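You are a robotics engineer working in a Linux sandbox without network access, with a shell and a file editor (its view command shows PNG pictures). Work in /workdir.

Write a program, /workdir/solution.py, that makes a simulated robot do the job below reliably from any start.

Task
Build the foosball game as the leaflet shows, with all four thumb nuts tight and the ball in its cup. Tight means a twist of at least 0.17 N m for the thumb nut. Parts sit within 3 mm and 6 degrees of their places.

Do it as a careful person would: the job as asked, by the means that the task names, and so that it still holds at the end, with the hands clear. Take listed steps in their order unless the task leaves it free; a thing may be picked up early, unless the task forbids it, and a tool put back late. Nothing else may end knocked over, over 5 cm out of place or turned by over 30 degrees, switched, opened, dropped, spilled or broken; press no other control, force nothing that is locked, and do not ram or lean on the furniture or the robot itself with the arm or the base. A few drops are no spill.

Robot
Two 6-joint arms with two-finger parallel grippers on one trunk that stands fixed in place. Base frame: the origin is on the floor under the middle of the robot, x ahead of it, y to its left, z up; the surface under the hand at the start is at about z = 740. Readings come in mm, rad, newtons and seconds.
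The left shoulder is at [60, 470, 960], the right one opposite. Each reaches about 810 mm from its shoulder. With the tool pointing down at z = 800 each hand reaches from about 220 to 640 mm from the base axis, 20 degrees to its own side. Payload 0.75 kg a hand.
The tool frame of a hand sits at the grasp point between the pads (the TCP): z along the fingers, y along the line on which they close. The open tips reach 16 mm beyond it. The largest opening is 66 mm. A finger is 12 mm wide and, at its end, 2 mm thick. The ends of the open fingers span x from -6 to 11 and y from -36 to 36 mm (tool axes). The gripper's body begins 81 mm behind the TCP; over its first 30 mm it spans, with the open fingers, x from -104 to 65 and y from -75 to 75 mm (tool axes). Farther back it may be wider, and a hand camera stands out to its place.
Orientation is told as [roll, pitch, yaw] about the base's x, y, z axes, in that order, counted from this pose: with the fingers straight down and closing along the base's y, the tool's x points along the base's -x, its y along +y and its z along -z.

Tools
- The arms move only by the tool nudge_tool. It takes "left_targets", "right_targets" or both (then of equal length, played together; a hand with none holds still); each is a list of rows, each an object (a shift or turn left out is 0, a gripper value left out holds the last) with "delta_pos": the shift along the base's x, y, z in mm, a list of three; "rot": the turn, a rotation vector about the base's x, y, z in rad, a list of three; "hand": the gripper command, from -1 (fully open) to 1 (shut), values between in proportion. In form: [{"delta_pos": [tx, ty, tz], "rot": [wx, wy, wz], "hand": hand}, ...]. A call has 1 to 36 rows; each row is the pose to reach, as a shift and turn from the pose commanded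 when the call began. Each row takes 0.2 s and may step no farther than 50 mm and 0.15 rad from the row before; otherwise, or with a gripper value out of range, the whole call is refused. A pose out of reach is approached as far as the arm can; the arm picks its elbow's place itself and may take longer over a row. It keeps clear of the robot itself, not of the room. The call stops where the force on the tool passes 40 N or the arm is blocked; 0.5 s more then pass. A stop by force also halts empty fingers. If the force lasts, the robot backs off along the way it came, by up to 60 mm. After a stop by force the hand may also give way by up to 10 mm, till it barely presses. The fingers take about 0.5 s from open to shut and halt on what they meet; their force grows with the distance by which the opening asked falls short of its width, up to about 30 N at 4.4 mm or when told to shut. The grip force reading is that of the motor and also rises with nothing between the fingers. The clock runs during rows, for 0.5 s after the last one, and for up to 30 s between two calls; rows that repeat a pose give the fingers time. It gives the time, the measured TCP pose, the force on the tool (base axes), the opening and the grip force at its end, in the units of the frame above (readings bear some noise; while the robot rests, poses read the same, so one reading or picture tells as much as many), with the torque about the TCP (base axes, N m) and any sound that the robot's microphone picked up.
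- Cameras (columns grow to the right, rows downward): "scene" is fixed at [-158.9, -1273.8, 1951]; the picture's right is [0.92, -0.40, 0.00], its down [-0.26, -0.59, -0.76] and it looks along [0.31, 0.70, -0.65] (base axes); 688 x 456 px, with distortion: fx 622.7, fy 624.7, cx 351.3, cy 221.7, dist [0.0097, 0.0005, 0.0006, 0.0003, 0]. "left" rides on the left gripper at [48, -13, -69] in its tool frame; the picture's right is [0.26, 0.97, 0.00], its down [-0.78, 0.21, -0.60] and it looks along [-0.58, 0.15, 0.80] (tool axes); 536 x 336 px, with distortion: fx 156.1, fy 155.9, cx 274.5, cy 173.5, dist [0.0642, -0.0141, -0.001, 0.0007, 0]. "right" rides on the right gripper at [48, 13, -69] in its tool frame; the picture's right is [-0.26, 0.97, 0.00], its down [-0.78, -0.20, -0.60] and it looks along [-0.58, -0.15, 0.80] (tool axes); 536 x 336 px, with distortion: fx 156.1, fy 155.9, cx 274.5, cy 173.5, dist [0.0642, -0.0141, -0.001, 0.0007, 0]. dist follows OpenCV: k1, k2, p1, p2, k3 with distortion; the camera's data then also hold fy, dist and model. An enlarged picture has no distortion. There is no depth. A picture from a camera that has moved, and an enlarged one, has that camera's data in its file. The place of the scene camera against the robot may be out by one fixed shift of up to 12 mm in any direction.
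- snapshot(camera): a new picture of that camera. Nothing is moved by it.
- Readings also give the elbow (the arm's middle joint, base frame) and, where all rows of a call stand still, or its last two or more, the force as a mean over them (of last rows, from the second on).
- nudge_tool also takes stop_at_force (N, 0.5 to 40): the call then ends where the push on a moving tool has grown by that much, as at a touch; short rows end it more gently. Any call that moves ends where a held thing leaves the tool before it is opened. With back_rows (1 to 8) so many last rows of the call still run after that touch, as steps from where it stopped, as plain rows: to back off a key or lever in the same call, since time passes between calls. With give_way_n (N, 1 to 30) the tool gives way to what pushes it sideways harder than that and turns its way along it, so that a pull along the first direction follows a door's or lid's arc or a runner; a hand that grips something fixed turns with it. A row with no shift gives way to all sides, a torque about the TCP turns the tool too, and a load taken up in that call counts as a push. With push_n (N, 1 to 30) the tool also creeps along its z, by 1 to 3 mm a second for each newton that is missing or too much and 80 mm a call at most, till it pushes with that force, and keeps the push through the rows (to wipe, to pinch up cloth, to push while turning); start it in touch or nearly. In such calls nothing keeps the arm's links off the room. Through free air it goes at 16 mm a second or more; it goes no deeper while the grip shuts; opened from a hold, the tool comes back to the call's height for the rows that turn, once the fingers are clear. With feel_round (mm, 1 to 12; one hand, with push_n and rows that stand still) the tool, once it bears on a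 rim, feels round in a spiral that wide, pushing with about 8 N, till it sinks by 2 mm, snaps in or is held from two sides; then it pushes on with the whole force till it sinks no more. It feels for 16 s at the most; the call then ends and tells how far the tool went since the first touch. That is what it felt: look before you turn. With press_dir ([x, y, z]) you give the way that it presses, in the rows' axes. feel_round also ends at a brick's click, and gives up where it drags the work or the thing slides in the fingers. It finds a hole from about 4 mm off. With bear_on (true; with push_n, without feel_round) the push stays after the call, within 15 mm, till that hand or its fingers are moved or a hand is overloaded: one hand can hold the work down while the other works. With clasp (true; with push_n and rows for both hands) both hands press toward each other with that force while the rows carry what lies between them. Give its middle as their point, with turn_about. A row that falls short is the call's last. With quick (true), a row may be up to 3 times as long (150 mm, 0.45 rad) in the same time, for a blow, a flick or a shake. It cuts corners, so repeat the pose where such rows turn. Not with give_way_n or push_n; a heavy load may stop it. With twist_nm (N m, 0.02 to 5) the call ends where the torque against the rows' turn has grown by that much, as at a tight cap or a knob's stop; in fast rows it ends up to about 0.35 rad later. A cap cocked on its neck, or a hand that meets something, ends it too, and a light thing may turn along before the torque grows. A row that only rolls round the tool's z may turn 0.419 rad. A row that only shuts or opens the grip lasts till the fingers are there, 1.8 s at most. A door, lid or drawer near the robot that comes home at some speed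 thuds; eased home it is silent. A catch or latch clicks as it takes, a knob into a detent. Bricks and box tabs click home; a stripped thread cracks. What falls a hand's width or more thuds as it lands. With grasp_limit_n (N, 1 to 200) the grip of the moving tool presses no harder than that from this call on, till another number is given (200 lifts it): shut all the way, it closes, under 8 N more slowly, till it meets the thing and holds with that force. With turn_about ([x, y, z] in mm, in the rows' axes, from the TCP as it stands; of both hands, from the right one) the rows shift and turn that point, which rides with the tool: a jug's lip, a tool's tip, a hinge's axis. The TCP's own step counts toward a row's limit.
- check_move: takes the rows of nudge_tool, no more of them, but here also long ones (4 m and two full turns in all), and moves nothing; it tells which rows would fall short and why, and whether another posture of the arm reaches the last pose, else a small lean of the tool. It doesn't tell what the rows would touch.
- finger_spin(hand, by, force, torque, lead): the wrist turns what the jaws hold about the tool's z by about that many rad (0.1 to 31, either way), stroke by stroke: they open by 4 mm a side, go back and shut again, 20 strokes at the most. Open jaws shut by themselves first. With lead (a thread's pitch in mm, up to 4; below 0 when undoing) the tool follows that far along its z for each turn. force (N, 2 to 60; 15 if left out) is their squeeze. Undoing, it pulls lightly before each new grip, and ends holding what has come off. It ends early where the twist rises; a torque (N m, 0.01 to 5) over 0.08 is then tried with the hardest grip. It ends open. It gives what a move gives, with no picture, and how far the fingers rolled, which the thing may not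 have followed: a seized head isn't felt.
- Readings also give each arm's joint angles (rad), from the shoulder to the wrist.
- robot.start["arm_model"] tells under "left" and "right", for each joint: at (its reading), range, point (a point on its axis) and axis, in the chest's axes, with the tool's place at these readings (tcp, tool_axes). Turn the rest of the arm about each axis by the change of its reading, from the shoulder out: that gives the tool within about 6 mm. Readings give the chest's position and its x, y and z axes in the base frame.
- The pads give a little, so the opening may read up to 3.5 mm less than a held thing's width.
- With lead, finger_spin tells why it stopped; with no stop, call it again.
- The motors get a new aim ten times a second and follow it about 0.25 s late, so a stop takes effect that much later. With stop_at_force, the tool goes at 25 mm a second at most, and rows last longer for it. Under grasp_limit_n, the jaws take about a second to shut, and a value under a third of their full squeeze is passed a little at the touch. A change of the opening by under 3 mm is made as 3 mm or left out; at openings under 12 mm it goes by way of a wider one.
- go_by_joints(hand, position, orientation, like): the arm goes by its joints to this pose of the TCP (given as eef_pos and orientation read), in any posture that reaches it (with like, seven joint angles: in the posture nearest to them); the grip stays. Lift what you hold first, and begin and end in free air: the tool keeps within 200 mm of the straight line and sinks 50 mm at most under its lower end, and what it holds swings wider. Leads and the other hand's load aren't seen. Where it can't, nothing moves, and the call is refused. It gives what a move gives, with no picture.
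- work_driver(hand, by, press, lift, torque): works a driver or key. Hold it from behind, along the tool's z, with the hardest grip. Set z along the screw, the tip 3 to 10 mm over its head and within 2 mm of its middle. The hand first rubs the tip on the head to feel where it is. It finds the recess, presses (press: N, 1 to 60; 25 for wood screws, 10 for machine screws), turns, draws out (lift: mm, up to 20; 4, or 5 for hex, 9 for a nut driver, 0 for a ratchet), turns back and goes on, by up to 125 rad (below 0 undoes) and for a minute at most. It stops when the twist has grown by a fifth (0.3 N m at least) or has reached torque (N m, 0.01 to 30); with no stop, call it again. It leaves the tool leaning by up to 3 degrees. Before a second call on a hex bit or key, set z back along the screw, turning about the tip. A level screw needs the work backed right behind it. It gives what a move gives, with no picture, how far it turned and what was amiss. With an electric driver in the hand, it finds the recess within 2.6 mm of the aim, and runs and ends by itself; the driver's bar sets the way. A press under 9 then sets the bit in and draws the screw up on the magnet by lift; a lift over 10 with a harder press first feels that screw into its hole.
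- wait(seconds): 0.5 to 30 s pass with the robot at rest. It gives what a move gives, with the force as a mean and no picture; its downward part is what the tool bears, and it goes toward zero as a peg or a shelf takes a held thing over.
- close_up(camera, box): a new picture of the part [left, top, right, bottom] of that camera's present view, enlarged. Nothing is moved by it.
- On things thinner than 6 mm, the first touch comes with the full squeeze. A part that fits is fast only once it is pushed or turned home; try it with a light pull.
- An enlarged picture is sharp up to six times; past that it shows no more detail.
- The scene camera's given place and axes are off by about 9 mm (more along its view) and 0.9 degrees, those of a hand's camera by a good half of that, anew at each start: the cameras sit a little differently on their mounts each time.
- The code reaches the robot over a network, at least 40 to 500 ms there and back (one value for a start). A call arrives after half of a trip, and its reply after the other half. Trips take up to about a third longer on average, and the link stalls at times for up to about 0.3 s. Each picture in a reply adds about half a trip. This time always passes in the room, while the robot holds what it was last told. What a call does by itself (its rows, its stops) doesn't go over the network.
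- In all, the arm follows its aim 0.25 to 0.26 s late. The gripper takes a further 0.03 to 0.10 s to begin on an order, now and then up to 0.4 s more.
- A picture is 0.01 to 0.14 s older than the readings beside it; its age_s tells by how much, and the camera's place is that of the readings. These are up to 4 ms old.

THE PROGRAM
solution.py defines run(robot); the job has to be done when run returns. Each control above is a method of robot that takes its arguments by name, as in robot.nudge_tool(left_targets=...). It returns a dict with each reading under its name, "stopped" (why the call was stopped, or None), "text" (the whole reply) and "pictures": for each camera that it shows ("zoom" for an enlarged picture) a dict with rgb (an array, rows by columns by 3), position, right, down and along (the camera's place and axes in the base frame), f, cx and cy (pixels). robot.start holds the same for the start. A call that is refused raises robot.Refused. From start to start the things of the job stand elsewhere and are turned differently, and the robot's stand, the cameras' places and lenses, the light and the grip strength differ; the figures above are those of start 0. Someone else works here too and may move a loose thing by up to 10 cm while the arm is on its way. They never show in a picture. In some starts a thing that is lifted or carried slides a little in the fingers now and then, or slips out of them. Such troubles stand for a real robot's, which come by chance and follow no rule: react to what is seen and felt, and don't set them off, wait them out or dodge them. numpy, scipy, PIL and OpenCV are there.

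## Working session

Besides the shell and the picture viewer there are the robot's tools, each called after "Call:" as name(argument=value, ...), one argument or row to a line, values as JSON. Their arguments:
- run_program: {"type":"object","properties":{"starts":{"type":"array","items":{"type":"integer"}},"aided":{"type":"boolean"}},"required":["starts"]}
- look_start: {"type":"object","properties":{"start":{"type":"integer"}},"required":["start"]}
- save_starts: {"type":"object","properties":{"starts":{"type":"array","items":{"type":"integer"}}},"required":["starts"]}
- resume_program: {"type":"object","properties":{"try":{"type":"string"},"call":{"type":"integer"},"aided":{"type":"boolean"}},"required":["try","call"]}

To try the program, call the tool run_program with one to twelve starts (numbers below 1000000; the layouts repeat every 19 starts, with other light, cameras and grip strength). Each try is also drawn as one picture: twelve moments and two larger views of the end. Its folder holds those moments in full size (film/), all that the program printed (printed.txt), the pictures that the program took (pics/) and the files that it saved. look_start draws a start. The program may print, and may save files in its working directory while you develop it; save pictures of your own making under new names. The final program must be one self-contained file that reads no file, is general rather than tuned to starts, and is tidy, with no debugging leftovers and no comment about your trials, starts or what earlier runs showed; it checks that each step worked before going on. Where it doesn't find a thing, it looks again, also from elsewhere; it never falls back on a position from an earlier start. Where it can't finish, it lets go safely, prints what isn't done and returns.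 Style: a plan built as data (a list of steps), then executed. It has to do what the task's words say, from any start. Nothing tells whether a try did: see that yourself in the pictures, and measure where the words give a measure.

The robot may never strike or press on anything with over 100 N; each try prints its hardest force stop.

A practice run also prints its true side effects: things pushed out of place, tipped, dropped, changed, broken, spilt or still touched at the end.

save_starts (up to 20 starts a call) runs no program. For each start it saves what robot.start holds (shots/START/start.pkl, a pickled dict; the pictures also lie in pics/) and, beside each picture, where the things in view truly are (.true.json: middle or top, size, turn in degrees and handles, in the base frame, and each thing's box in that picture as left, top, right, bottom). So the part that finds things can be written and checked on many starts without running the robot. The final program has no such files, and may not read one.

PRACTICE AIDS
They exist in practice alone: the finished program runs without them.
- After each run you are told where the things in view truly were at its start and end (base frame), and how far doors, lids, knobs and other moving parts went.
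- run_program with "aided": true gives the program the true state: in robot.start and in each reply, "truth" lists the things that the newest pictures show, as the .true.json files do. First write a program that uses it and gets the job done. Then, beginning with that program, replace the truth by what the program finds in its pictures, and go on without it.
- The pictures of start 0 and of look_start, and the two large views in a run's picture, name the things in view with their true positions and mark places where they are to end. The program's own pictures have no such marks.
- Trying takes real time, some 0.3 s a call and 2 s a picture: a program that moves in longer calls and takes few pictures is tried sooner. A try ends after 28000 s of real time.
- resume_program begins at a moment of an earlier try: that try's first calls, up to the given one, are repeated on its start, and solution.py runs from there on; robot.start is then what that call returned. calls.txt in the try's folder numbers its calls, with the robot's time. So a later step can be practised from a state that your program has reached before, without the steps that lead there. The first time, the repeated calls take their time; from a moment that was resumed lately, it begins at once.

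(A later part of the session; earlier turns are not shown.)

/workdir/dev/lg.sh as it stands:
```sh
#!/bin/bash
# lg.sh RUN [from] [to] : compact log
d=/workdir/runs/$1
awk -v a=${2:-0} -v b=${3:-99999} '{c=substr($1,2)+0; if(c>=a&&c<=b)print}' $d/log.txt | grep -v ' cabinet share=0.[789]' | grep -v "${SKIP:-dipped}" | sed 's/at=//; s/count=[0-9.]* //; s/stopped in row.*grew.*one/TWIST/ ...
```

Call:
run_program(
  starts=[34,35,36,37,38,39,40,41,43,45,46,49],
)

```text
start 34: the program ran to its end; ended at 2724 s after 1497 calls; force stops 0; side effects: none; picture: runs/049_start34/film.png
truly, at the start (base frame, mm): foosball cabinet middle [480.0, 50.0, 791.0], turned 0.0 degrees; red keeper rod middle [450.0, 500.0, 787.0], turned -98.0 degrees; blue forward rod middle [489.0, 441.0, 787.0], turned 82.0 degrees; red forward rod middle [436.0, 396.0, 787.0], turned -98.0 degrees; blue keeper rod middle [474.0, 337.0, 787.0], turned 82.0 degrees; side rail middle [450.0, -143.0, 762.0], turned 0.0 degrees; goal middle [428.0, -240.0, 773.0], turned -90.0 degrees; red score bar middle [483.0, -336.0, 760.0], turned -177.0 degrees; side rail middle [450.0, -187.0, 762.0], turned 0.0 degrees; goal middle [428.0, -306.0, 773.0], turned -90.0 degrees; blue score bar middle [580.0, -367.0, 748.0], turned 87.0 degrees; yellow ball middle [585.0, -270.0, 758.0], turned -90.0 degrees; thumb nut middle [368.0, -352.0, 748.0], turned -158.0 degrees; thumb nut middle [548.0, -265.0, 756.0], turned 175.0 degrees; thumb nut middle [494.0, -250.0, 756.0], turned 101.0 degrees; thumb nut middle [309.0, -352.0, 748.0], turned 94.0 degrees
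truly, at the end (base frame, mm): foosball cabinet middle [385.0, -7.0, 791.0], turned 1.0 degrees; red keeper rod middle [282.0, -19.0, 803.0], turned 1.0 degrees; blue forward rod middle [352.0, 29.0, 803.0], turned -179.0 degrees; red forward rod middle [422.0, -16.0, 803.0], turned 1.0 degrees; blue keeper rod middle [489.0, 31.0, 803.0], turned -179.0 degrees; side rail middle [387.0, -72.0, 828.0], turned -178.0 degrees; goal middle [234.0, 4.0, 789.0], turned -179.0 degrees; red score bar middle [244.0, 5.0, 834.0], turned 1.0 degrees; side rail middle [384.0, 86.0, 828.0], turned 0.0 degrees; goal middle [537.0, 8.0, 789.0], turned 1.0 degrees; blue score bar middle [526.0, 9.0, 834.0], turned 1.0 degrees; yellow ball middle [387.0, -91.0, 807.0], turned 63.0 degrees; thumb nut middle [454.0, 87.0, 842.0], turned -17.0 degrees; thumb nut middle [456.0, -71.0, 842.0], turned 15.0 degrees; thumb nut middle [316.0, -74.0, 842.0], turned 86.0 degrees; thumb nut middle [314.0, 84.0, 842.0], turned 79.0 degrees
blue score bar: the blue score bar does not get nearer to its seat
left: []
done 15
calls 1497 t 2723 cpu 287

start 35: the program ran to its end; ended at 2550 s after 1659 calls; force stops 1, the hardest at 40 N; side effects: none; picture: runs/049_start35/film.png
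truly, at the start (base frame, mm): foosball cabinet middle [566.0, 140.0, 791.0], turned -90.0 degrees; red keeper rod middle [559.0, 558.0, 787.0], turned -96.0 degrees; blue forward rod middle [599.0, 500.0, 787.0], turned 84.0 degrees; red forward rod middle [547.0, 453.0, 787.0], turned -96.0 degrees; blue keeper rod middle [587.0, 395.0, 787.0], turned 84.0 degrees; side rail middle [577.0, -92.0, 762.0], turned -5.0 degrees; goal middle [546.0, -187.0, 773.0], turned -95.0 degrees; red score bar middle [607.0, -226.0, 760.0], turned -5.0 degrees; side rail middle [573.0, -136.0, 762.0], turned -5.0 degrees; goal middle [522.0, -296.0, 771.0], turned -176.0 degrees; blue score bar middle [686.0, -275.0, 760.0], turned -47.0 degrees; yellow ball middle [535.0, -226.0, 757.0], turned 95.0 degrees; thumb nut middle [466.0, -173.0, 756.0], turned -46.0 degrees; thumb nut middle [435.0, -235.0, 756.0], turned -95.0 degrees; thumb nut middle [408.0, -292.0, 748.0], turned 54.0 degrees; thumb nut middle [480.0, -239.0, 756.0], turned -95.0 degrees
truly, at the end (base frame, mm): foosball cabinet middle [437.0, 50.0, 791.0], turned -87.0 degrees; red keeper rod middle [421.0, 156.0, 803.0], turned -87.0 degrees; blue forward rod middle [471.0, 86.0, 803.0], turned 93.0 degrees; red forward rod middle [431.0, 17.0, 803.0], turned -87.0 degrees; blue keeper rod middle [479.0, -51.0, 803.0], turned 93.0 degrees; side rail middle [372.0, 46.0, 828.0], turned 93.0 degrees; goal middle [443.0, 202.0, 789.0], turned 93.0 degrees; red score bar middle [443.0, 192.0, 834.0], turned 93.0 degrees; side rail middle [529.0, 54.0, 828.0], turned 93.0 degrees; goal middle [459.0, -101.0, 789.0], turned 93.0 degrees; blue score bar middle [459.0, -90.0, 834.0], turned -87.0 degrees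; yellow ball middle [353.0, 45.0, 807.0], turned -60.0 degrees; thumb nut middle [376.0, -24.0, 842.0], turned -151.0 degrees; thumb nut middle [526.0, 125.0, 842.0], turned -47.0 degrees; thumb nut middle [368.0, 116.0, 842.0], turned -60.0 degrees; thumb nut middle [534.0, -15.0, 842.0], turned 123.0 degrees
goal at the blue end: the goal would not go in
rail on the cup's side: the rail is not where it was
rail on the cup's side: the rail is not as it was
rail on the cup's side: the rail is not as it was
rail on the cup's side: the right arm was stopped: row 6 (right hand): the force on the tool passed its limit 
left: []
done 15
calls 1659 t 2550 cpu 367

start 36: the program ran to its end; ended at 3287 s after 1822 calls; force stops 0; side effects: none; picture: runs/049_start36/film.png
truly, at the start (base frame, mm): foosball cabinet middle [530.0, 100.0, 791.0], turned 3.0 degrees; red keeper rod middle [512.0, 481.0, 787.0], turned -79.0 degrees; blue forward rod middle [568.0, 438.0, 787.0], turned 101.0 degrees; red forward rod middle [533.0, 378.0, 787.0], turned -79.0 degrees; blue keeper rod middle [588.0, 335.0, 787.0], turned 101.0 degrees; side rail middle [502.0, -135.0, 760.0], turned 4.0 degrees; goal middle [516.0, -240.0, 773.0], turned -93.0 degrees; red score bar middle [577.0, -277.0, 760.0], turned -3.0 degrees; side rail middle [541.0, -189.0, 762.0], turned -3.0 degrees; goal middle [512.0, -306.0, 773.0], turned -93.0 degrees; blue score bar middle [623.0, -280.0, 760.0], turned -3.0 degrees; yellow ball middle [670.0, -280.0, 758.0], turned -93.0 degrees; thumb nut middle [410.0, -236.0, 756.0], turned -93.0 degrees; thumb nut middle [406.0, -292.0, 756.0], turned -93.0 degrees; thumb nut middle [422.0, -344.0, 750.0], turned -105.0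 degrees; thumb nut middle [451.0, -294.0, 756.0], turned -93.0 degrees
truly, at the end (base frame, mm): foosball cabinet middle [488.0, 99.0, 791.0], turned 6.0 degrees; red keeper rod middle [383.0, 79.0, 803.0], turned 7.0 degrees; blue forward rod middle [450.0, 131.0, 803.0], turned -174.0 degrees; red forward rod middle [525.0, 94.0, 803.0], turned 6.0 degrees; blue keeper rod middle [586.0, 146.0, 803.0], turned -174.0 degrees; side rail middle [479.0, 190.0, 828.0], turned 6.0 degrees; goal middle [335.0, 95.0, 789.0], turned -174.0 degrees; red score bar middle [347.0, 96.0, 834.0], turned 6.0 degrees; side rail middle [495.0, 34.0, 828.0], turned 6.0 degrees; goal middle [638.0, 129.0, 789.0], turned 6.0 degrees; blue score bar middle [626.0, 127.0, 834.0], turned 6.0 degrees; yellow ball middle [499.0, 16.0, 807.0], turned 93.0 degrees; thumb nut middle [426.0, 26.0, 842.0], turned -56.0 degrees; thumb nut middle [408.0, 183.0, 842.0], turned 4.0 degrees; thumb nut middle [547.0, 198.0, 842.0], turned -55.0 degrees; thumb nut middle [565.0, 41.0, 842.0], turned -70.0 degrees
rail on the cup's side: the cabinet is not where it was
left: []
done 15
calls 1822 t 3286 cpu 361

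start 37: the program ran to its end; ended at 2872 s after 1741 calls; force stops 0; side effects: none; picture: runs/049_start37/film.png
truly, at the start (base frame, mm): foosball cabinet middle [515.0, -34.0, 791.0], turned -21.0 degrees; red keeper rod middle [451.0, 368.0, 787.0], turned -78.0 degrees; blue forward rod middle [507.0, 326.0, 787.0], turned 102.0 degrees; red forward rod middle [473.0, 265.0, 787.0], turned -78.0 degrees; blue keeper rod middle [529.0, 223.0, 787.0], turned 102.0 degrees; side rail middle [494.0, -237.0, 762.0], turned 4.0 degrees; goal middle [478.0, -335.0, 773.0], turned -86.0 degrees; red score bar middle [544.0, -364.0, 760.0], turned 4.0 degrees; side rail middle [497.0, -281.0, 762.0], turned 4.0 degrees; goal middle [482.0, -401.0, 773.0], turned -86.0 degrees; blue score bar middle [590.0, -361.0, 760.0], turned 4.0 degrees; yellow ball middle [645.0, -386.0, 757.0], turned 160.0 degrees; thumb nut middle [370.0, -463.0, 751.0], turned 10.0 degrees; thumb nut middle [376.0, -400.0, 756.0], turned -86.0 degrees; thumb nut middle [360.0, -364.0, 756.0], turned 2.0 degrees; thumb nut middle [421.0, -397.0, 756.0], turned -86.0 degrees
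truly, at the end (base frame, mm): foosball cabinet middle [396.0, -45.0, 791.0], turned -78.0 degrees; red keeper rod middle [366.0, 55.0, 803.0], turned -78.0 degrees; blue forward rod middle [425.0, -5.0, 803.0], turned 102.0 degrees; red forward rod middle [393.0, -83.0, 803.0], turned -78.0 degrees; blue keeper rod middle [452.0, -138.0, 803.0], turned 102.0 degrees; side rail middle [332.0, -58.0, 828.0], turned 102.0 degrees; goal middle [439.0, -191.0, 789.0], turned -78.0 degrees; red score bar middle [380.0, 96.0, 834.0], turned -78.0 degrees; side rail middle [486.0, -26.0, 828.0], turned 102.0 degrees; goal middle [379.0, 107.0, 789.0], turned 102.0 degrees; blue score bar middle [437.0, -179.0, 834.0], turned 102.0 degrees; yellow ball middle [312.0, -63.0, 807.0], turned -121.0 degrees; thumb nut middle [472.0, 43.0, 842.0], turned 42.0 degrees; thumb nut middle [500.0, -94.0, 842.0], turned 102.0 degrees; thumb nut middle [346.0, -126.0, 842.0], turned 69.0 degrees; thumb nut middle [317.0, 11.0, 842.0], turned -144.0 degrees
goal at the blue end: the goal is not where it was
blue keeper rod: the blue keeper rod is not in its seat
rail on the cup's side: the rail can't be seated as it is held
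nut at the blue end, cup's side: the right hand is not near its aim
left: []
done 15
calls 1741 t 2871 cpu 559

start 38: the program ran to its end; ended at 2567 s after 1555 calls; force stops 0; side effects: none; picture: runs/049_start38/film.png
truly, at the start (base frame, mm): foosball cabinet middle [446.0, -6.0, 791.0], turned -179.0 degrees; red keeper rod middle [369.0, 383.0, 787.0], turned -90.0 degrees; blue forward rod middle [403.0, 444.0, 771.0], turned -79.0 degrees; red forward rod middle [369.0, 278.0, 787.0], turned -90.0 degrees; blue keeper rod middle [415.0, 225.0, 787.0], turned 90.0 degrees; side rail middle [468.0, -196.0, 746.0], turned 1.0 degrees; goal middle [378.0, -340.0, 773.0], turned -90.0 degrees; red score bar middle [442.0, -373.0, 760.0], turned 0.0 degrees; side rail middle [400.0, -287.0, 762.0], turned 0.0 degrees; goal middle [378.0, -406.0, 773.0], turned -90.0 degrees; blue score bar middle [488.0, -373.0, 760.0], turned 0.0 degrees; yellow ball middle [535.0, -370.0, 758.0], turned -90.0 degrees; thumb nut middle [308.0, -450.0, 750.0], turned -9.0 degrees; thumb nut middle [272.0, -398.0, 756.0], turned -90.0 degrees; thumb nut middle [317.0, -342.0, 756.0], turned -90.0 degrees; thumb nut middle [543.0, -448.0, 751.0], turned 123.0 degrees
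truly, at the end (base frame, mm): foosball cabinet middle [384.0, -109.0, 791.0], turned -178.0 degrees; red keeper rod middle [491.0, -94.0, 803.0], turned -178.0 degrees; blue forward rod middle [421.0, -145.0, 803.0], turned 2.0 degrees; red forward rod middle [351.0, -103.0, 803.0], turned -178.0 degrees; blue keeper rod middle [281.0, -150.0, 803.0], turned 2.0 degrees; side rail middle [381.0, -44.0, 828.0], turned 2.0 degrees; goal middle [536.0, -115.0, 789.0], turned 3.0 degrees; red score bar middle [525.0, -116.0, 834.0], turned -178.0 degrees; side rail middle [388.0, -201.0, 828.0], turned 3.0 degrees; goal middle [233.0, -129.0, 789.0], turned -177.0 degrees; blue score bar middle [243.0, -129.0, 834.0], turned -178.0 degrees; yellow ball middle [381.0, -25.0, 807.0], turned 129.0 degrees; thumb nut middle [458.0, -198.0, 842.0], turned 148.0 degrees; thumb nut middle [311.0, -47.0, 842.0], turned 89.0 degrees; thumb nut middle [318.0, -204.0, 842.0], turned 170.0 degrees; thumb nut middle [451.0, -41.0, 842.0], turned -178.0 degrees
goal at the red end: the goal is not where it was
rail on the cup's side: the rail is not as it was
left: []
done 15
calls 1555 t 2566 cpu 306

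start 39: the program ran to its end; ended at 2929 s after 1721 calls; force stops 0; side effects: none; picture: runs/049_start39/film.png
truly, at the start (base frame, mm): foosball cabinet middle [466.0, 2.0, 791.0], turned -16.0 degrees; red keeper rod middle [447.0, 439.0, 787.0], turned -92.0 degrees; blue forward rod middle [492.0, 384.0, 787.0], turned 88.0 degrees; red forward rod middle [444.0, 334.0, 787.0], turned -92.0 degrees; blue keeper rod middle [489.0, 279.0, 787.0], turned 88.0 degrees; side rail middle [490.0, -183.0, 762.0], turned -4.0 degrees; goal middle [428.0, -290.0, 773.0], turned -90.0 degrees; red score bar middle [492.0, -323.0, 760.0], turned 0.0 degrees; side rail middle [450.0, -237.0, 762.0], turned 0.0 degrees; goal middle [428.0, -356.0, 773.0], turned -90.0 degrees; blue score bar middle [538.0, -323.0, 760.0], turned 0.0 degrees; yellow ball middle [568.0, -306.0, 757.0], turned 86.0 degrees; thumb nut middle [322.0, -371.0, 756.0], turned 109.0 degrees; thumb nut middle [592.0, -385.0, 756.0], turned 148.0 degrees; thumb nut middle [263.0, -248.0, 751.0], turned 100.0 degrees; thumb nut middle [416.0, -404.0, 748.0], turned 68.0 degrees
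truly, at the end (base frame, mm): foosball cabinet middle [370.0, 11.0, 791.0], turned -50.0 degrees; red keeper rod middle [294.0, 87.0, 803.0], turned -50.0 degrees; blue forward rod middle [377.0, 60.0, 803.0], turned 130.0 degrees; red forward rod middle [386.0, -23.0, 803.0], turned -50.0 degrees; blue keeper rod middle [465.0, -49.0, 803.0], turned 130.0 degrees; side rail middle [320.0, -31.0, 828.0], turned 130.0 degrees; goal middle [477.0, -97.0, 789.0], turned -50.0 degrees; red score bar middle [290.0, 128.0, 834.0], turned -50.0 degrees; side rail middle [440.0, 70.0, 828.0], turned 130.0 degrees; goal middle [283.0, 136.0, 789.0], turned 130.0 degrees; blue score bar middle [470.0, -89.0, 834.0], turned 130.0 degrees; yellow ball middle [305.0, -44.0, 807.0], turned -57.0 degrees; thumb nut middle [485.0, 16.0, 842.0], turned -16.0 degrees; thumb nut middle [274.0, 22.0, 842.0], turned 169.0 degrees; thumb nut middle [396.0, 124.0, 842.0], turned -131.0 degrees; thumb nut middle [364.0, -85.0, 842.0], turned 82.0 degrees
goal at the red end: the goal is not where it was
left: []
done 15
calls 1721 t 2929 cpu 395

start 40: the program ran to its end; ended at 3535 s after 1811 calls; force stops 1, the hardest at 44 N; side effects: none; picture: runs/049_start40/film.png
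truly, at the start (base frame, mm): foosball cabinet middle [456.0, 30.0, 791.0], turned 175.0 degrees; red keeper rod middle [356.0, 433.0, 787.0], turned -79.0 degrees; blue forward rod middle [411.0, 390.0, 787.0], turned 101.0 degrees; red forward rod middle [376.0, 330.0, 787.0], turned -79.0 degrees; blue keeper rod middle [431.0, 287.0, 787.0], turned 101.0 degrees; side rail middle [408.0, -173.0, 762.0], turned -6.0 degrees; goal middle [376.0, -267.0, 773.0], turned -96.0 degrees; red score bar middle [435.0, -307.0, 760.0], turned -6.0 degrees; side rail middle [403.0, -217.0, 762.0], turned -6.0 degrees; goal middle [368.0, -333.0, 773.0], turned -96.0 degrees; blue score bar middle [481.0, -312.0, 760.0], turned -6.0 degrees; yellow ball middle [528.0, -315.0, 758.0], turned -97.0 degrees; thumb nut middle [270.0, -257.0, 756.0], turned -96.0 degrees; thumb nut middle [260.0, -327.0, 756.0], turned 5.0 degrees; thumb nut middle [277.0, -390.0, 748.0], turned 0.0 degrees; thumb nut middle [308.0, -318.0, 756.0], turned -96.0 degrees
truly, at the end (base frame, mm): foosball cabinet middle [347.0, 130.0, 791.0], turned -32.0 degrees; red keeper rod middle [254.0, 176.0, 803.0], turned -32.0 degrees; blue forward rod middle [338.0, 180.0, 803.0], turned 147.0 degrees; red forward rod middle [369.0, 104.0, 803.0], turned -32.0 degrees; blue keeper rod middle [453.0, 106.0, 803.0], turned 148.0 degrees; side rail middle [396.0, 207.0, 828.0], turned 148.0 degrees; goal middle [225.0, 222.0, 789.0], turned 148.0 degrees; red score bar middle [235.0, 216.0, 834.0], turned 148.0 degrees; side rail middle [311.0, 75.0, 828.0], turned 148.0 degrees; goal middle [483.0, 61.0, 789.0], turned -32.0 degrees; blue score bar middle [473.0, 66.0, 834.0], turned -32.0 degrees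; yellow ball middle [302.0, 58.0, 807.0], turned -47.0 degrees; thumb nut middle [371.0, 37.0, 842.0], turned -174.0 degrees; thumb nut middle [253.0, 112.0, 842.0], turned -95.0 degrees; thumb nut middle [337.0, 245.0, 842.0], turned -98.0 degrees; thumb nut middle [455.0, 171.0, 842.0], turned -155.0 degrees
rail on the cup's side: the rail is not in its seat
ball in its cup: the right arm was stopped: row 15 (right hand): the arm was blocked (hand on something outsid
ball in its cup: the right arm was stopped: row 5 (right hand): the force on the tool passed its limit at 44 N
left: []
done 15
calls 1811 t 3535 cpu 337

start 41: the program ran to its end; ended at 2016 s after 1414 calls; force stops 0; side effects: none; picture: runs/049_start41/film.png
truly, at the start (base frame, mm): foosball cabinet middle [470.0, -64.0, 791.0], turned 7.0 degrees; red keeper rod middle [404.0, 370.0, 787.0], turned -72.0 degrees; blue forward rod middle [464.0, 334.0, 787.0], turned 108.0 degrees; red forward rod middle [436.0, 270.0, 787.0], turned -72.0 degrees; blue keeper rod middle [496.0, 234.0, 787.0], turned 108.0 degrees; side rail middle [450.0, -243.0, 762.0], turned 0.0 degrees; goal middle [302.0, -342.0, 773.0], turned -11.0 degrees; red score bar middle [492.0, -373.0, 760.0], turned 0.0 degrees; side rail middle [450.0, -287.0, 762.0], turned 0.0 degrees; goal middle [423.0, -465.0, 768.0], turned 71.0 degrees; blue score bar middle [547.0, -424.0, 760.0], turned 174.0 degrees; yellow ball middle [585.0, -370.0, 758.0], turned -90.0 degrees; thumb nut middle [316.0, -454.0, 748.0], turned 141.0 degrees; thumb nut middle [452.0, -345.0, 756.0], turned 71.0 degrees; thumb nut middle [384.0, -370.0, 756.0], turned 3.0 degrees; thumb nut middle [411.0, -331.0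, 756.0], turned 180.0 degrees
truly, at the end (base frame, mm): foosball cabinet middle [337.0, -46.0, 791.0], turned -83.0 degrees; red keeper rod middle [316.0, 55.0, 803.0], turned -83.0 degrees; blue forward rod middle [370.0, -6.0, 803.0], turned 97.0 degrees; red forward rod middle [333.0, -81.0, 803.0], turned -83.0 degrees; blue keeper rod middle [386.0, -148.0, 803.0], turned 96.0 degrees; side rail middle [429.0, -36.0, 828.0], turned 97.0 degrees; goal middle [333.0, 106.0, 789.0], turned 97.0 degrees; red score bar middle [334.0, 95.0, 834.0], turned 97.0 degrees; side rail middle [272.0, -54.0, 828.0], turned -83.0 degrees; goal middle [367.0, -196.0, 789.0], turned -83.0 degrees; blue score bar middle [366.0, -184.0, 834.0], turned 97.0 degrees; yellow ball middle [251.0, -57.0, 807.0], turned 99.0 degrees; thumb nut middle [437.0, -105.0, 842.0], turned -54.0 degrees; thumb nut middle [280.0, -123.0, 842.0], turned -161.0 degrees; thumb nut middle [421.0, 34.0, 842.0], turned 148.0 degrees; thumb nut middle [264.0, 16.0, 842.0], turned -159.0 degrees
goal at the blue end: the cabinet is not where it was
left: []
done 15
calls 1414 t 2015 cpu 274

start 43: the program ran to its end; ended at 2609 s after 1666 calls; force stops 0; side effects: none; picture: runs/049_start43/film.png
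truly, at the start (base frame, mm): foosball cabinet middle [546.0, 20.0, 791.0], turned -178.0 degrees; red keeper rod middle [514.0, 475.0, 787.0], turned -99.0 degrees; blue forward rod middle [552.0, 415.0, 787.0], turned 81.0 degrees; red forward rod middle [499.0, 371.0, 787.0], turned -99.0 degrees; blue keeper rod middle [536.0, 312.0, 787.0], turned 81.0 degrees; side rail middle [500.0, -133.0, 762.0], turned -1.0 degrees; goal middle [475.0, -229.0, 773.0], turned -91.0 degrees; red score bar middle [538.0, -264.0, 760.0], turned -1.0 degrees; side rail middle [499.0, -177.0, 762.0], turned -1.0 degrees; goal middle [473.0, -295.0, 773.0], turned -91.0 degrees; blue score bar middle [584.0, -265.0, 760.0], turned -1.0 degrees; yellow ball middle [631.0, -263.0, 758.0], turned -91.0 degrees; thumb nut middle [369.0, -229.0, 756.0], turned -91.0 degrees; thumb nut middle [357.0, -351.0, 748.0], turned 48.0 degrees; thumb nut middle [414.0, -345.0, 751.0], turned -7.0 degrees; thumb nut middle [416.0, -252.0, 756.0], turned -54.0 degrees
truly, at the end (base frame, mm): foosball cabinet middle [385.0, 78.0, 791.0], turned -80.0 degrees; red keeper rod middle [358.0, 181.0, 803.0], turned -80.0 degrees; blue forward rod middle [415.0, 116.0, 803.0], turned 100.0 degrees; red forward rod middle [382.0, 40.0, 803.0], turned -81.0 degrees; blue keeper rod middle [440.0, -18.0, 803.0], turned 100.0 degrees; side rail middle [320.0, 67.0, 828.0], turned 100.0 degrees; goal middle [424.0, -69.0, 789.0], turned -80.0 degrees; red score bar middle [374.0, 219.0, 834.0], turned -81.0 degrees; side rail middle [476.0, 93.0, 828.0], turned 100.0 degrees; goal middle [373.0, 230.0, 789.0], turned 100.0 degrees; blue score bar middle [422.0, -59.0, 834.0], turned -80.0 degrees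; yellow ball middle [301.0, 62.0, 807.0], turned -167.0 degrees; thumb nut middle [308.0, 136.0, 842.0], turned -132.0 degrees; thumb nut middle [332.0, -2.0, 842.0], turned -169.0 degrees; thumb nut middle [464.0, 162.0, 842.0], turned 174.0 degrees; thumb nut middle [488.0, 24.0, 842.0], turned -166.0 degrees
rail on the cup's side: the cabinet is not where it was
rail on the cup's side: the cabinet is not where it was
ball in its cup: the ball is not where it was
left: []
done 15
calls 1666 t 2608 cpu 527

start 45: the program ran to its end; ended at 2046 s after 884 calls; force stops 0; side effects: none; picture: runs/049_start45/film.png
truly, at the start (base frame, mm): foosball cabinet middle [420.0, -17.0, 791.0], turned -90.0 degrees; red keeper rod middle [370.0, 399.0, 787.0], turned -93.0 degrees; blue forward rod middle [413.0, 343.0, 787.0], turned 87.0 degrees; red forward rod middle [364.0, 294.0, 787.0], turned -93.0 degrees; blue keeper rod middle [407.0, 238.0, 787.0], turned 87.0 degrees; side rail middle [400.0, -243.0, 762.0], turned 0.0 degrees; goal middle [378.0, -340.0, 773.0], turned -90.0 degrees; red score bar middle [442.0, -373.0, 760.0], turned 0.0 degrees; side rail middle [422.0, -275.0, 762.0], turned 0.0 degrees; goal middle [378.0, -406.0, 773.0], turned -90.0 degrees; blue score bar middle [488.0, -373.0, 760.0], turned 0.0 degrees; yellow ball middle [535.0, -370.0, 758.0], turned -90.0 degrees; thumb nut middle [272.0, -342.0, 756.0], turned -90.0 degrees; thumb nut middle [273.0, -454.0, 748.0], turned 11.0 degrees; thumb nut middle [533.0, -438.0, 756.0], turned 117.0 degrees; thumb nut middle [312.0, -362.0, 756.0], turned 71.0 degrees
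truly, at the end (base frame, mm): foosball cabinet middle [397.0, 2.0, 791.0], turned -6.0 degrees; blue forward rod middle [413.0, 343.0, 787.0], turned 87.0 degrees; red forward rod middle [364.0, 294.0, 787.0], turned -93.0 degrees; blue keeper rod middle [407.0, 238.0, 787.0], turned 87.0 degrees; side rail middle [400.0, -243.0, 762.0], turned 0.0 degrees; goal middle [203.0, -66.0, 765.0], turned -33.0 degrees; red score bar middle [442.0, -373.0, 760.0], turned 0.0 degrees; side rail middle [422.0, -275.0, 762.0], turned 0.0 degrees; goal middle [549.0, 1.0, 789.0], turned -6.0 degrees; blue score bar middle [488.0, -373.0, 760.0], turned 0.0 degrees; yellow ball middle [535.0, -370.0, 758.0], turned -90.0 degrees; thumb nut middle [272.0, -342.0, 756.0], turned -90.0 degrees; thumb nut middle [273.0, -454.0, 748.0], turned 11.0 degrees; thumb nut middle [533.0, -438.0, 756.0], turned 117.0 degrees; thumb nut middle [312.0, -362.0, 756.0], turned 71.0 degrees; rod board middle [389.0, 318.0, 769.0], turned -93.0 degrees
goal at the red end: the goal is not where it was
goal at the red end: no hand can bring a goal to its seat
goal at the red end: the goal is not where it was
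goal at the red end: the goal is not where it was
goal at the red end: no hand can bring a goal to its seat
goal at the red end: no hand can bring a goal to its seat
goal at the red end: the goal is not where it was
goal at the red end: no hand can bring a goal to its seat
goal at the red end: no hand can bring a goal to its seat
left: ['goal at the red end', 'red keeper rod', 'red forward rod', 'blue keeper rod', 'blue forward rod', "rail on the cup's side", 'rail on the plain side', "nut at the red end, cup's side", "nut at the blue end, cup's side", 'nut at the red end, plain side', 'nut at the blue end, plain side', 'red score bar', 'blue score bar', 'ball in its cup']
done 1
calls 884 t 2045 cpu 660

start 46: the program ran to its end; ended at 2292 s after 1334 calls; force stops 0; side effects: none; picture: runs/049_start46/film.png
truly, at the start (base frame, mm): foosball cabinet middle [446.0, -68.0, 791.0], turned -95.0 degrees; red keeper rod middle [375.0, 348.0, 787.0], turned -92.0 degrees; blue forward rod middle [420.0, 293.0, 787.0], turned 88.0 degrees; red forward rod middle [372.0, 243.0, 787.0], turned -92.0 degrees; blue keeper rod middle [417.0, 188.0, 787.0], turned 88.0 degrees; side rail middle [400.0, -293.0, 762.0], turned 0.0 degrees; goal middle [378.0, -390.0, 773.0], turned -90.0 degrees; red score bar middle [442.0, -423.0, 760.0], turned 0.0 degrees; side rail middle [400.0, -337.0, 762.0], turned 0.0 degrees; goal middle [391.0, -482.0, 773.0], turned 134.0 degrees; blue score bar middle [489.0, -478.0, 760.0], turned -173.0 degrees; yellow ball middle [535.0, -420.0, 758.0], turned -90.0 degrees; thumb nut middle [260.0, -408.0, 756.0], turned -68.0 degrees; thumb nut middle [264.0, -503.0, 748.0], turned -154.0 degrees; thumb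 nut middle [313.0, -500.0, 750.0], turned -74.0 degrees; thumb nut middle [317.0, -418.0, 756.0], turned -33.0 degrees
truly, at the end (base frame, mm): foosball cabinet middle [339.0, -106.0, 791.0], turned -89.0 degrees; red keeper rod middle [327.0, 1.0, 803.0], turned -89.0 degrees; blue forward rod middle [375.0, -69.0, 803.0], turned 91.0 degrees; red forward rod middle [331.0, -139.0, 803.0], turned -89.0 degrees; blue keeper rod middle [378.0, -212.0, 803.0], turned 91.0 degrees; side rail middle [431.0, -105.0, 828.0], turned -89.0 degrees; goal middle [355.0, -258.0, 789.0], turned -89.0 degrees; red score bar middle [349.0, 35.0, 834.0], turned 91.0 degrees; side rail middle [274.0, -107.0, 828.0], turned 91.0 degrees; goal middle [350.0, 47.0, 789.0], turned 91.0 degrees; blue score bar middle [354.0, -246.0, 834.0], turned 91.0 degrees; yellow ball middle [253.0, -109.0, 807.0], turned -59.0 degrees; thumb nut middle [272.0, -37.0, 842.0], turned 163.0 degrees; thumb nut middle [430.0, -34.0, 842.0], turned 12.0 degrees; thumb nut middle [432.0, -174.0, 842.0], turned 85.0 degrees; thumb nut middle [274.0, -177.0, 842.0], turned -17.0 degrees
left: []
done 15
calls 1334 t 2292 cpu 244

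start 49: the program ran to its end; ended at 2920 s after 1888 calls; force stops 0; side effects: none; picture: runs/049_start49/film.png
truly, at the start (base frame, mm): foosball cabinet middle [451.0, 25.0, 791.0], turned -177.0 degrees; red keeper rod middle [367.0, 474.0, 787.0], turned -82.0 degrees; blue forward rod middle [419.0, 428.0, 787.0], turned 98.0 degrees; red forward rod middle [380.0, 370.0, 787.0], turned -82.0 degrees; blue keeper rod middle [433.0, 324.0, 787.0], turned 98.0 degrees; side rail middle [367.0, -127.0, 762.0], turned 6.0 degrees; goal middle [379.0, -230.0, 773.0], turned -88.0 degrees; red score bar middle [444.0, -261.0, 760.0], turned 2.0 degrees; side rail middle [398.0, -176.0, 762.0], turned 2.0 degrees; goal middle [381.0, -296.0, 773.0], turned -88.0 degrees; blue score bar middle [494.0, -252.0, 760.0], turned -178.0 degrees; yellow ball middle [316.0, -222.0, 757.0], turned -134.0 degrees; thumb nut middle [273.0, -236.0, 756.0], turned -88.0 degrees; thumb nut middle [275.0, -292.0, 756.0], turned -88.0 degrees; thumb nut middle [322.0, -277.0, 756.0], turned 159.0 degrees; thumb nut middle [368.0, -350.0, 748.0], turned 17.0 degrees
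truly, at the end (base frame, mm): foosball cabinet middle [353.0, 41.0, 791.0], turned -32.0 degrees; red keeper rod middle [258.0, 88.0, 803.0], turned -32.0 degrees; blue forward rod middle [342.0, 92.0, 803.0], turned 148.0 degrees; red forward rod middle [377.0, 16.0, 803.0], turned -32.0 degrees; blue keeper rod middle [461.0, 17.0, 803.0], turned 148.0 degrees; side rail middle [318.0, -14.0, 828.0], turned 147.0 degrees; goal middle [489.0, -29.0, 789.0], turned -32.0 degrees; red score bar middle [241.0, 127.0, 834.0], turned 148.0 degrees; side rail middle [403.0, 119.0, 828.0], turned 148.0 degrees; goal middle [232.0, 133.0, 789.0], turned 148.0 degrees; blue score bar middle [480.0, -23.0, 834.0], turned 148.0 degrees; yellow ball middle [308.0, -32.0, 807.0], turned 170.0 degrees; thumb nut middle [378.0, -52.0, 842.0], turned 161.0 degrees; thumb nut middle [259.0, 23.0, 842.0], turned -130.0 degrees; thumb nut middle [343.0, 156.0, 842.0], turned 134.0 degrees; thumb nut middle [462.0, 82.0, 842.0], turned -33.0 degrees
goal at the red end: the cabinet is not where it was
rail on the cup's side: no hand can bring a rail to its seat
rail on the cup's side: the cabinet is not where it was
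left: []
done 15
calls 1888 t 2919 cpu 339
```

```bash
cd /workdir; SKIP='dipped\|hauled\|reviewed\|tile\|nook\|pull\|cabinet s' W=170 dev/lg.sh 049_start45 0 99999 | sed -n '1,400p' | grep -n "" | sed -n '18,95p'
```

```text
18:c61 t111 found ball q=0.68 pose=(527.3,-371.2,758.3|-7 t0)
19:c61 t111 found red keeper rod q=0.67 pose=(390.3,395.1,794.3|-4 t9)
20:c61 t111 found blue forward rod q=0.63 pose=(387.1,343.6,795.3|177 t1)
21:c61 t111 found red forward rod q=0.59 pose=(384.3,290.8,796.3|-3 t2)
22:c61 t111 found rack q=0.70 pose=(383.9,320.6,739.3|-3 t1)
23:c61 t111 found tray q=0.70 pose=(394.7,-331.6,739.8|-0 t0)
24:c61 t111 edge line=[187. 0.] score=0.52 top=0.52
25:c61 t111 CHECKPOINT done=0 cpu=44
26:c61 t111 series total=28.54 series=[[3, 180, 6]]
27:c68 t155 close in miss=[-0.21 0.76 -0.11]
28:c70 t158 pin opening=5.20
29:c78 t166 series total=24.61 series=[[3, 180, 4]]
30:c84 t174 series total=24.57 series=[[3, 180, 1]]
31:c87 t179 series total=24.16 series=[]
32:c96 t198 #30 kept goal q=0.87 (372.8,-407.1,749.1|90 t0)
33:c98 t203 #31 goal s=0.80 weakest=0.80 (372.9,-407.9,747.8|90 t1)
34:c98 t203 #32 mesh side=-1 mesh=0.015 (372.9,-407.9,747.8|90 t1)
35:c100 t209 #33 goal s=0.91 weakest=0.91 (373.5,-407.7,748.4|89 t4)
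36:c100 t209 #34 mesh side=1 mesh=0.006 (373.5,-407.7,748.4|89 t4)
37:c100 t209 leg arm=right cost=0.53 last=True start=(376.1,-403.5,802.3|179 t4) end=(332.3,-149.9,819.0|167 t0)
38:c105 t215 #35 goal s=0.73 weakest=0.70 (373.1,-408.7,749.0|-90 t3)
39:c108 t220 close in miss=[-0.12 -0.14 0.33]
40:c110 t222 shut opening=31.30 miss=[-0.01 -0.19 0.34 -0.08 -0.21 0.66]
41:c113 t224 #36 goal s=0.87 weakest=0.86 (371.2,-406.3,775.3|-91 t1)
42:c116 t229 #37 goal s=0.87 weakest=0.85 (328.2,-147.7,842.7|-103 t1)
43:c119 t231 #39 goal s=0.86 weakest=0.86 (330.7,-150.4,831.9|-103 t1)
44:c121 t234 dip aim=[0. 0. 0.] tried=[-0.2 1.26 0. ] height=3.14
45:c122 t237 dip aim=[0. 0. 0.] tried=[ 0.19 0.42 0 ] height=1.46
46:c123 t238 peck height=-3.81 offset=[0 -0.22 0. ]
47:c125 t238 #41 goal s=0.87 weakest=0.85 (330.2,-148.6,817.0|-103 t0)
48:c125 t238 seen height=-4.71 offset=[-0.16 -0.78 0 ]
49:c129 t245 dip aim=[0. 0. 0.] tried=[-0.75 -1.6 0. ] height=2.54
50:c130 t248 dip aim=[0. 0. 0.] tried=[ 0.66 -1.03 0 ] height=2.61
51:c131 t250 dip aim=[0. 0. 0.] tried=[ 0.3 -0.66 0. ] height=1.45
52:c132 t251 peck height=-2.75 offset=[-0.84 -0.62 0. ]
53:c134 t251 #43 goal s=0.80 weakest=0.79 (331.4,-148.2,769.9|-103 t1)
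54:c134 t251 seen height=-3.05 offset=[-0.86 -0.12 0. ]
55:c144 t263 #47 goal s=0.79 weakest=0.68 (330.8,-149.3,764.5|-102 t0)
56:c144 t263 seated miss=[[-0.2, -1.0, -0.4], [-0.2, -0.6, -0.7]]
57:c144 t263 CHECKPOINT done=1 cpu=67
58:c144 t263 series total=28.74 series=[]
59:c150 t282 #49 kept goal q=0.58 (394.0,-328.6,754.1|88 t34)
60:c150 t282 #50 refound goal q=0.82 (371.8,-341.2,749.8|-90 t1)
61:c150 t282 #51 kept red score bar q=0.80 (435.8,-373.8,748.6|-90 t3)
62:c150 t282 #52 kept ball q=0.68 (527.5,-370.6,758.5|-7 t0)
63:c152 t291 #53 goal s=0.79 weakest=0.79 (373.4,-340.8,747.5|-91 t2)
64:c152 t291 #54 mesh side=-1 mesh=0.006 (373.4,-340.8,747.5|-91 t2)
65:c154 t298 #55 goal s=0.98 weakest=0.98 (373.3,-341.8,747.9|-90 t1)
66:c154 t298 #56 mesh side=1 mesh=0.016 (373.3,-341.8,747.9|-90 t1)
67:c154 t298 leg arm=right cost=3.64 last=False start=(373.1,-339.9,799.9|-90 t1) end=(218.4,14.6,792.0|-13 t0)
68:c159 t308 #57 goal s=0.86 weakest=0.81 (372.7,-340.6,748.5|-90 t1)
69:c162 t313 close in miss=[-0.59 0.63 -0.14]
70:c164 t316 shut opening=52.70 miss=[ 0.09 -0.12 -0.2 -1.04 1.04 -0.31]
71:c167 t318 #58 goal s=0.85 weakest=0.85 (369.4,-340.6,776.1|-90 t0)
72:c170 t324 #59 goal s=0.67 weakest=0.66 (219.8,14.4,762.0|-12 t1)
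73:c180 t338 #60 kept goal q=0.29 (219.8,14.4,741.1|-14 t1)
74:c180 t338 #61 refound goal q=0.32 (219.8,14.4,741.1|-14 t1)
75:c184 t345 #62 kept goal q=0.37 (219.5,13.8,745.4|-13 t1)
76:c184 t345 #63 refound goal q=0.40 (219.5,13.8,745.4|-13 t1)
77:c184 t345 trouble text=the goal is not where it was
78:c210 t388 found thumb nut q=0.92 pose=(308.1,-361.2,744.9|-9 t9)
79:c210 t388 found thumb nut q=0.91 pose=(527.0,-440.0,746.8|5 t2)
80:c210 t388 found thumb nut q=0.92 pose=(268.1,-453.7,736.2|-8 t3)
81:c210 t388 found thumb nut q=0.87 pose=(267.8,-340.3,743.2|-8 t9)
82:c210 t388 found blue score bar q=0.84 pose=(481.8,-374.6,749.0|90 t1)
83:c210 t388 found rail q=0.83 pose=(395.7,-243.0,754.8|-1 t7)
84:c210 t388 found rail q=0.78 pose=(417.4,-274.8,754.7|-0 t8)
85:c210 t388 found red score bar q=0.76 pose=(437.0,-374.4,747.9|-91 t4)
86:c210 t388 found blue keeper rod q=0.72 pose=(380.3,240.2,798.0|177 t8)
87:c210 t388 found blue forward rod q=0.66 pose=(386.1,343.5,798.4|177 t1)
88:c210 t388 found red keeper rod q=0.63 pose=(390.7,394.2,796.3|-4 t9)
89:c235 t461 found ball q=0.64 pose=(524.1,-372.4,762.2|-9 t3)
90:c235 t461 found red forward rod q=0.62 pose=(384.4,290.5,795.7|-4 t0)
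91:c253 t519 found rack q=0.71 pose=(384.7,315.3,735.4|-3 t2)
92:c253 t519 found tray q=0.73 pose=(394.5,-331.9,739.7|-0 t0)
93:c253 t519 series total=27.44 series=[]
94:c255 t552 trouble text=no hand can bring a goal to its seat
95:c281 t590 found thumb nut q=0.93 pose=(308.5,-361.5,744.1|-9 t9)
```

View /workdir/runs/049_start45/film.png

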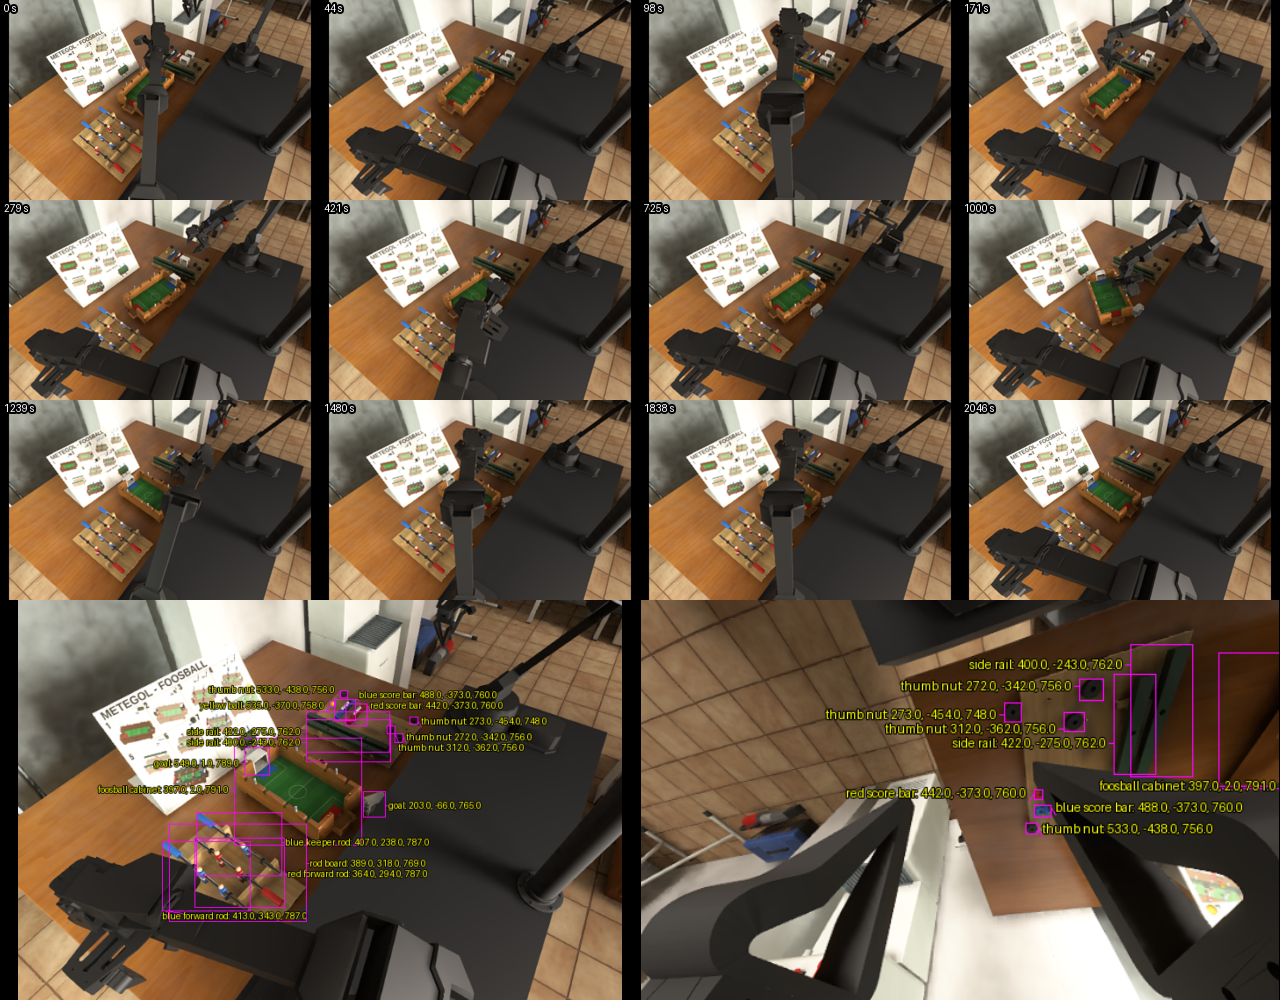

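```bash
cd /workdir && python3 dev/show.py 049_start45 60,60p,62,62p 0.75; grep -n "def goal_shape" -A14 src/c_parts.py; sed -n '/^COLOURS/,/^class View/p' src/*.py | head -50
```

```text
44:def goal_shape():
45-    """Open toward -x."""
46-    solids = [box("white", (-16, 16), (-27, 27), heights, 0.6) for heights in ((0, 3), (47, 50))]
47-    solids.append(box("net", (14, 15.5), (-24, 24), (3, 47)))
48-    for s in SIDES:
49-        solids.append(box("net", (-13, 13), (s * 25, s * 26.5), (3, 47)))
50-        solids += [box("white", (t * 13, t * 16), (s * 24, s * 27), (1, 49), 0.6) for t in SIDES]
51-    return Shape(solids)
52-
53-
54-def nut_shape():
55-    return Shape([cylinder("black", EZ * 4.8, EZ * 16, 12.2, 0.2), cylinder("brass", EZ * 0, EZ * 4.8, 7.7, 0.2),
56-                  cylinder("hole", EZ * -0.05, EZ * 16.05, 3.25)])
57-
58-
COLOURS = {
    "table": (146, 94, 57), "wood": (150, 95, 52), "board": (156, 122, 72), "pitch": (48, 100, 44),
    "red": (165, 48, 42), "blue": (64, 97, 155), "white": (230, 220, 203), "black": (50, 47, 43),
    "rail": (54, 66, 48), "steel": (150, 143, 133), "brass": (150, 108, 30), "yellow": (202, 165, 43),
    "skin": (225, 170, 130), "finger": (54, 52, 50), "net": (165, 155, 140), "hole": (16, 15, 14), "bore": (16, 15, 14)}
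MATERIAL = {name: index for index, name in enumerate(COLOURS)}
FACES = 26
SAMPLE_STEP = 1.5
CORNER, SIDE, RING, LINE = range(4)


class Solid:
    """A convex piece: its planes, and samples of the edges that a picture may show of it.

    An edge sample is a row: point, tangent, two normals, radius of the rounding, kind, number.
    """

    def __init__(self, material, corners, normals, edges):
        self.material = MATERIAL[material]
        self.corners = np.asarray(corners, float)
        normals = np.resize(normals, (FACES, 3))
        self.planes = np.c_[normals, (self.corners @ normals.T).max(0)]
        self.centre = (self.corners.min(0) + self.corners.max(0)) / 2
        self.radius = np.linalg.norm(self.corners - self.centre, axis=1).max()
        self.edges = np.vstack(edges)

    def placed(self, place):
        """A copy at a pose that is turned about z only."""
        rows = self.edges.copy()
        rows[:, :3] = apply(place, rows[:, :3])
        rows[:, 3:12] = (rows[:, 3:12].reshape(-1, 3) @ place[:3, :3].T).reshape(-1, 9)
        return Solid(list(MATERIAL)[self.material], apply(place, self.corners), self.planes[:, :3] @ place[:3, :3].T, [rows])


def edge_rows(points, tangent, first, second, radius, kind):
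    count = len(points)
    vectors = [np.broadcast_to(v, (count, 3)) for v in (tangent, first, second)]
    return np.column_stack([points, *vectors, np.full(count, radius), np.full(count, kind),
                            np.arange(count) - count // 2])


def straight_edge(a, b, first, second, radius, kind):
    a, b = np.asarray(a, float), np.asarray(b, float)
    length = norm(b - a)
    count = int((length - 2 * radius * (kind == CORNER)) / SAMPLE_STEP)
    along = (np.arange(max(count, 0)) - (count - 1) / 2) * SAMPLE_STEP
    return edge_rows((a + b) / 2 + along[:, None] * unit(b - a), unit(b - a), first, second, radius, kind)


def around(radius):
```

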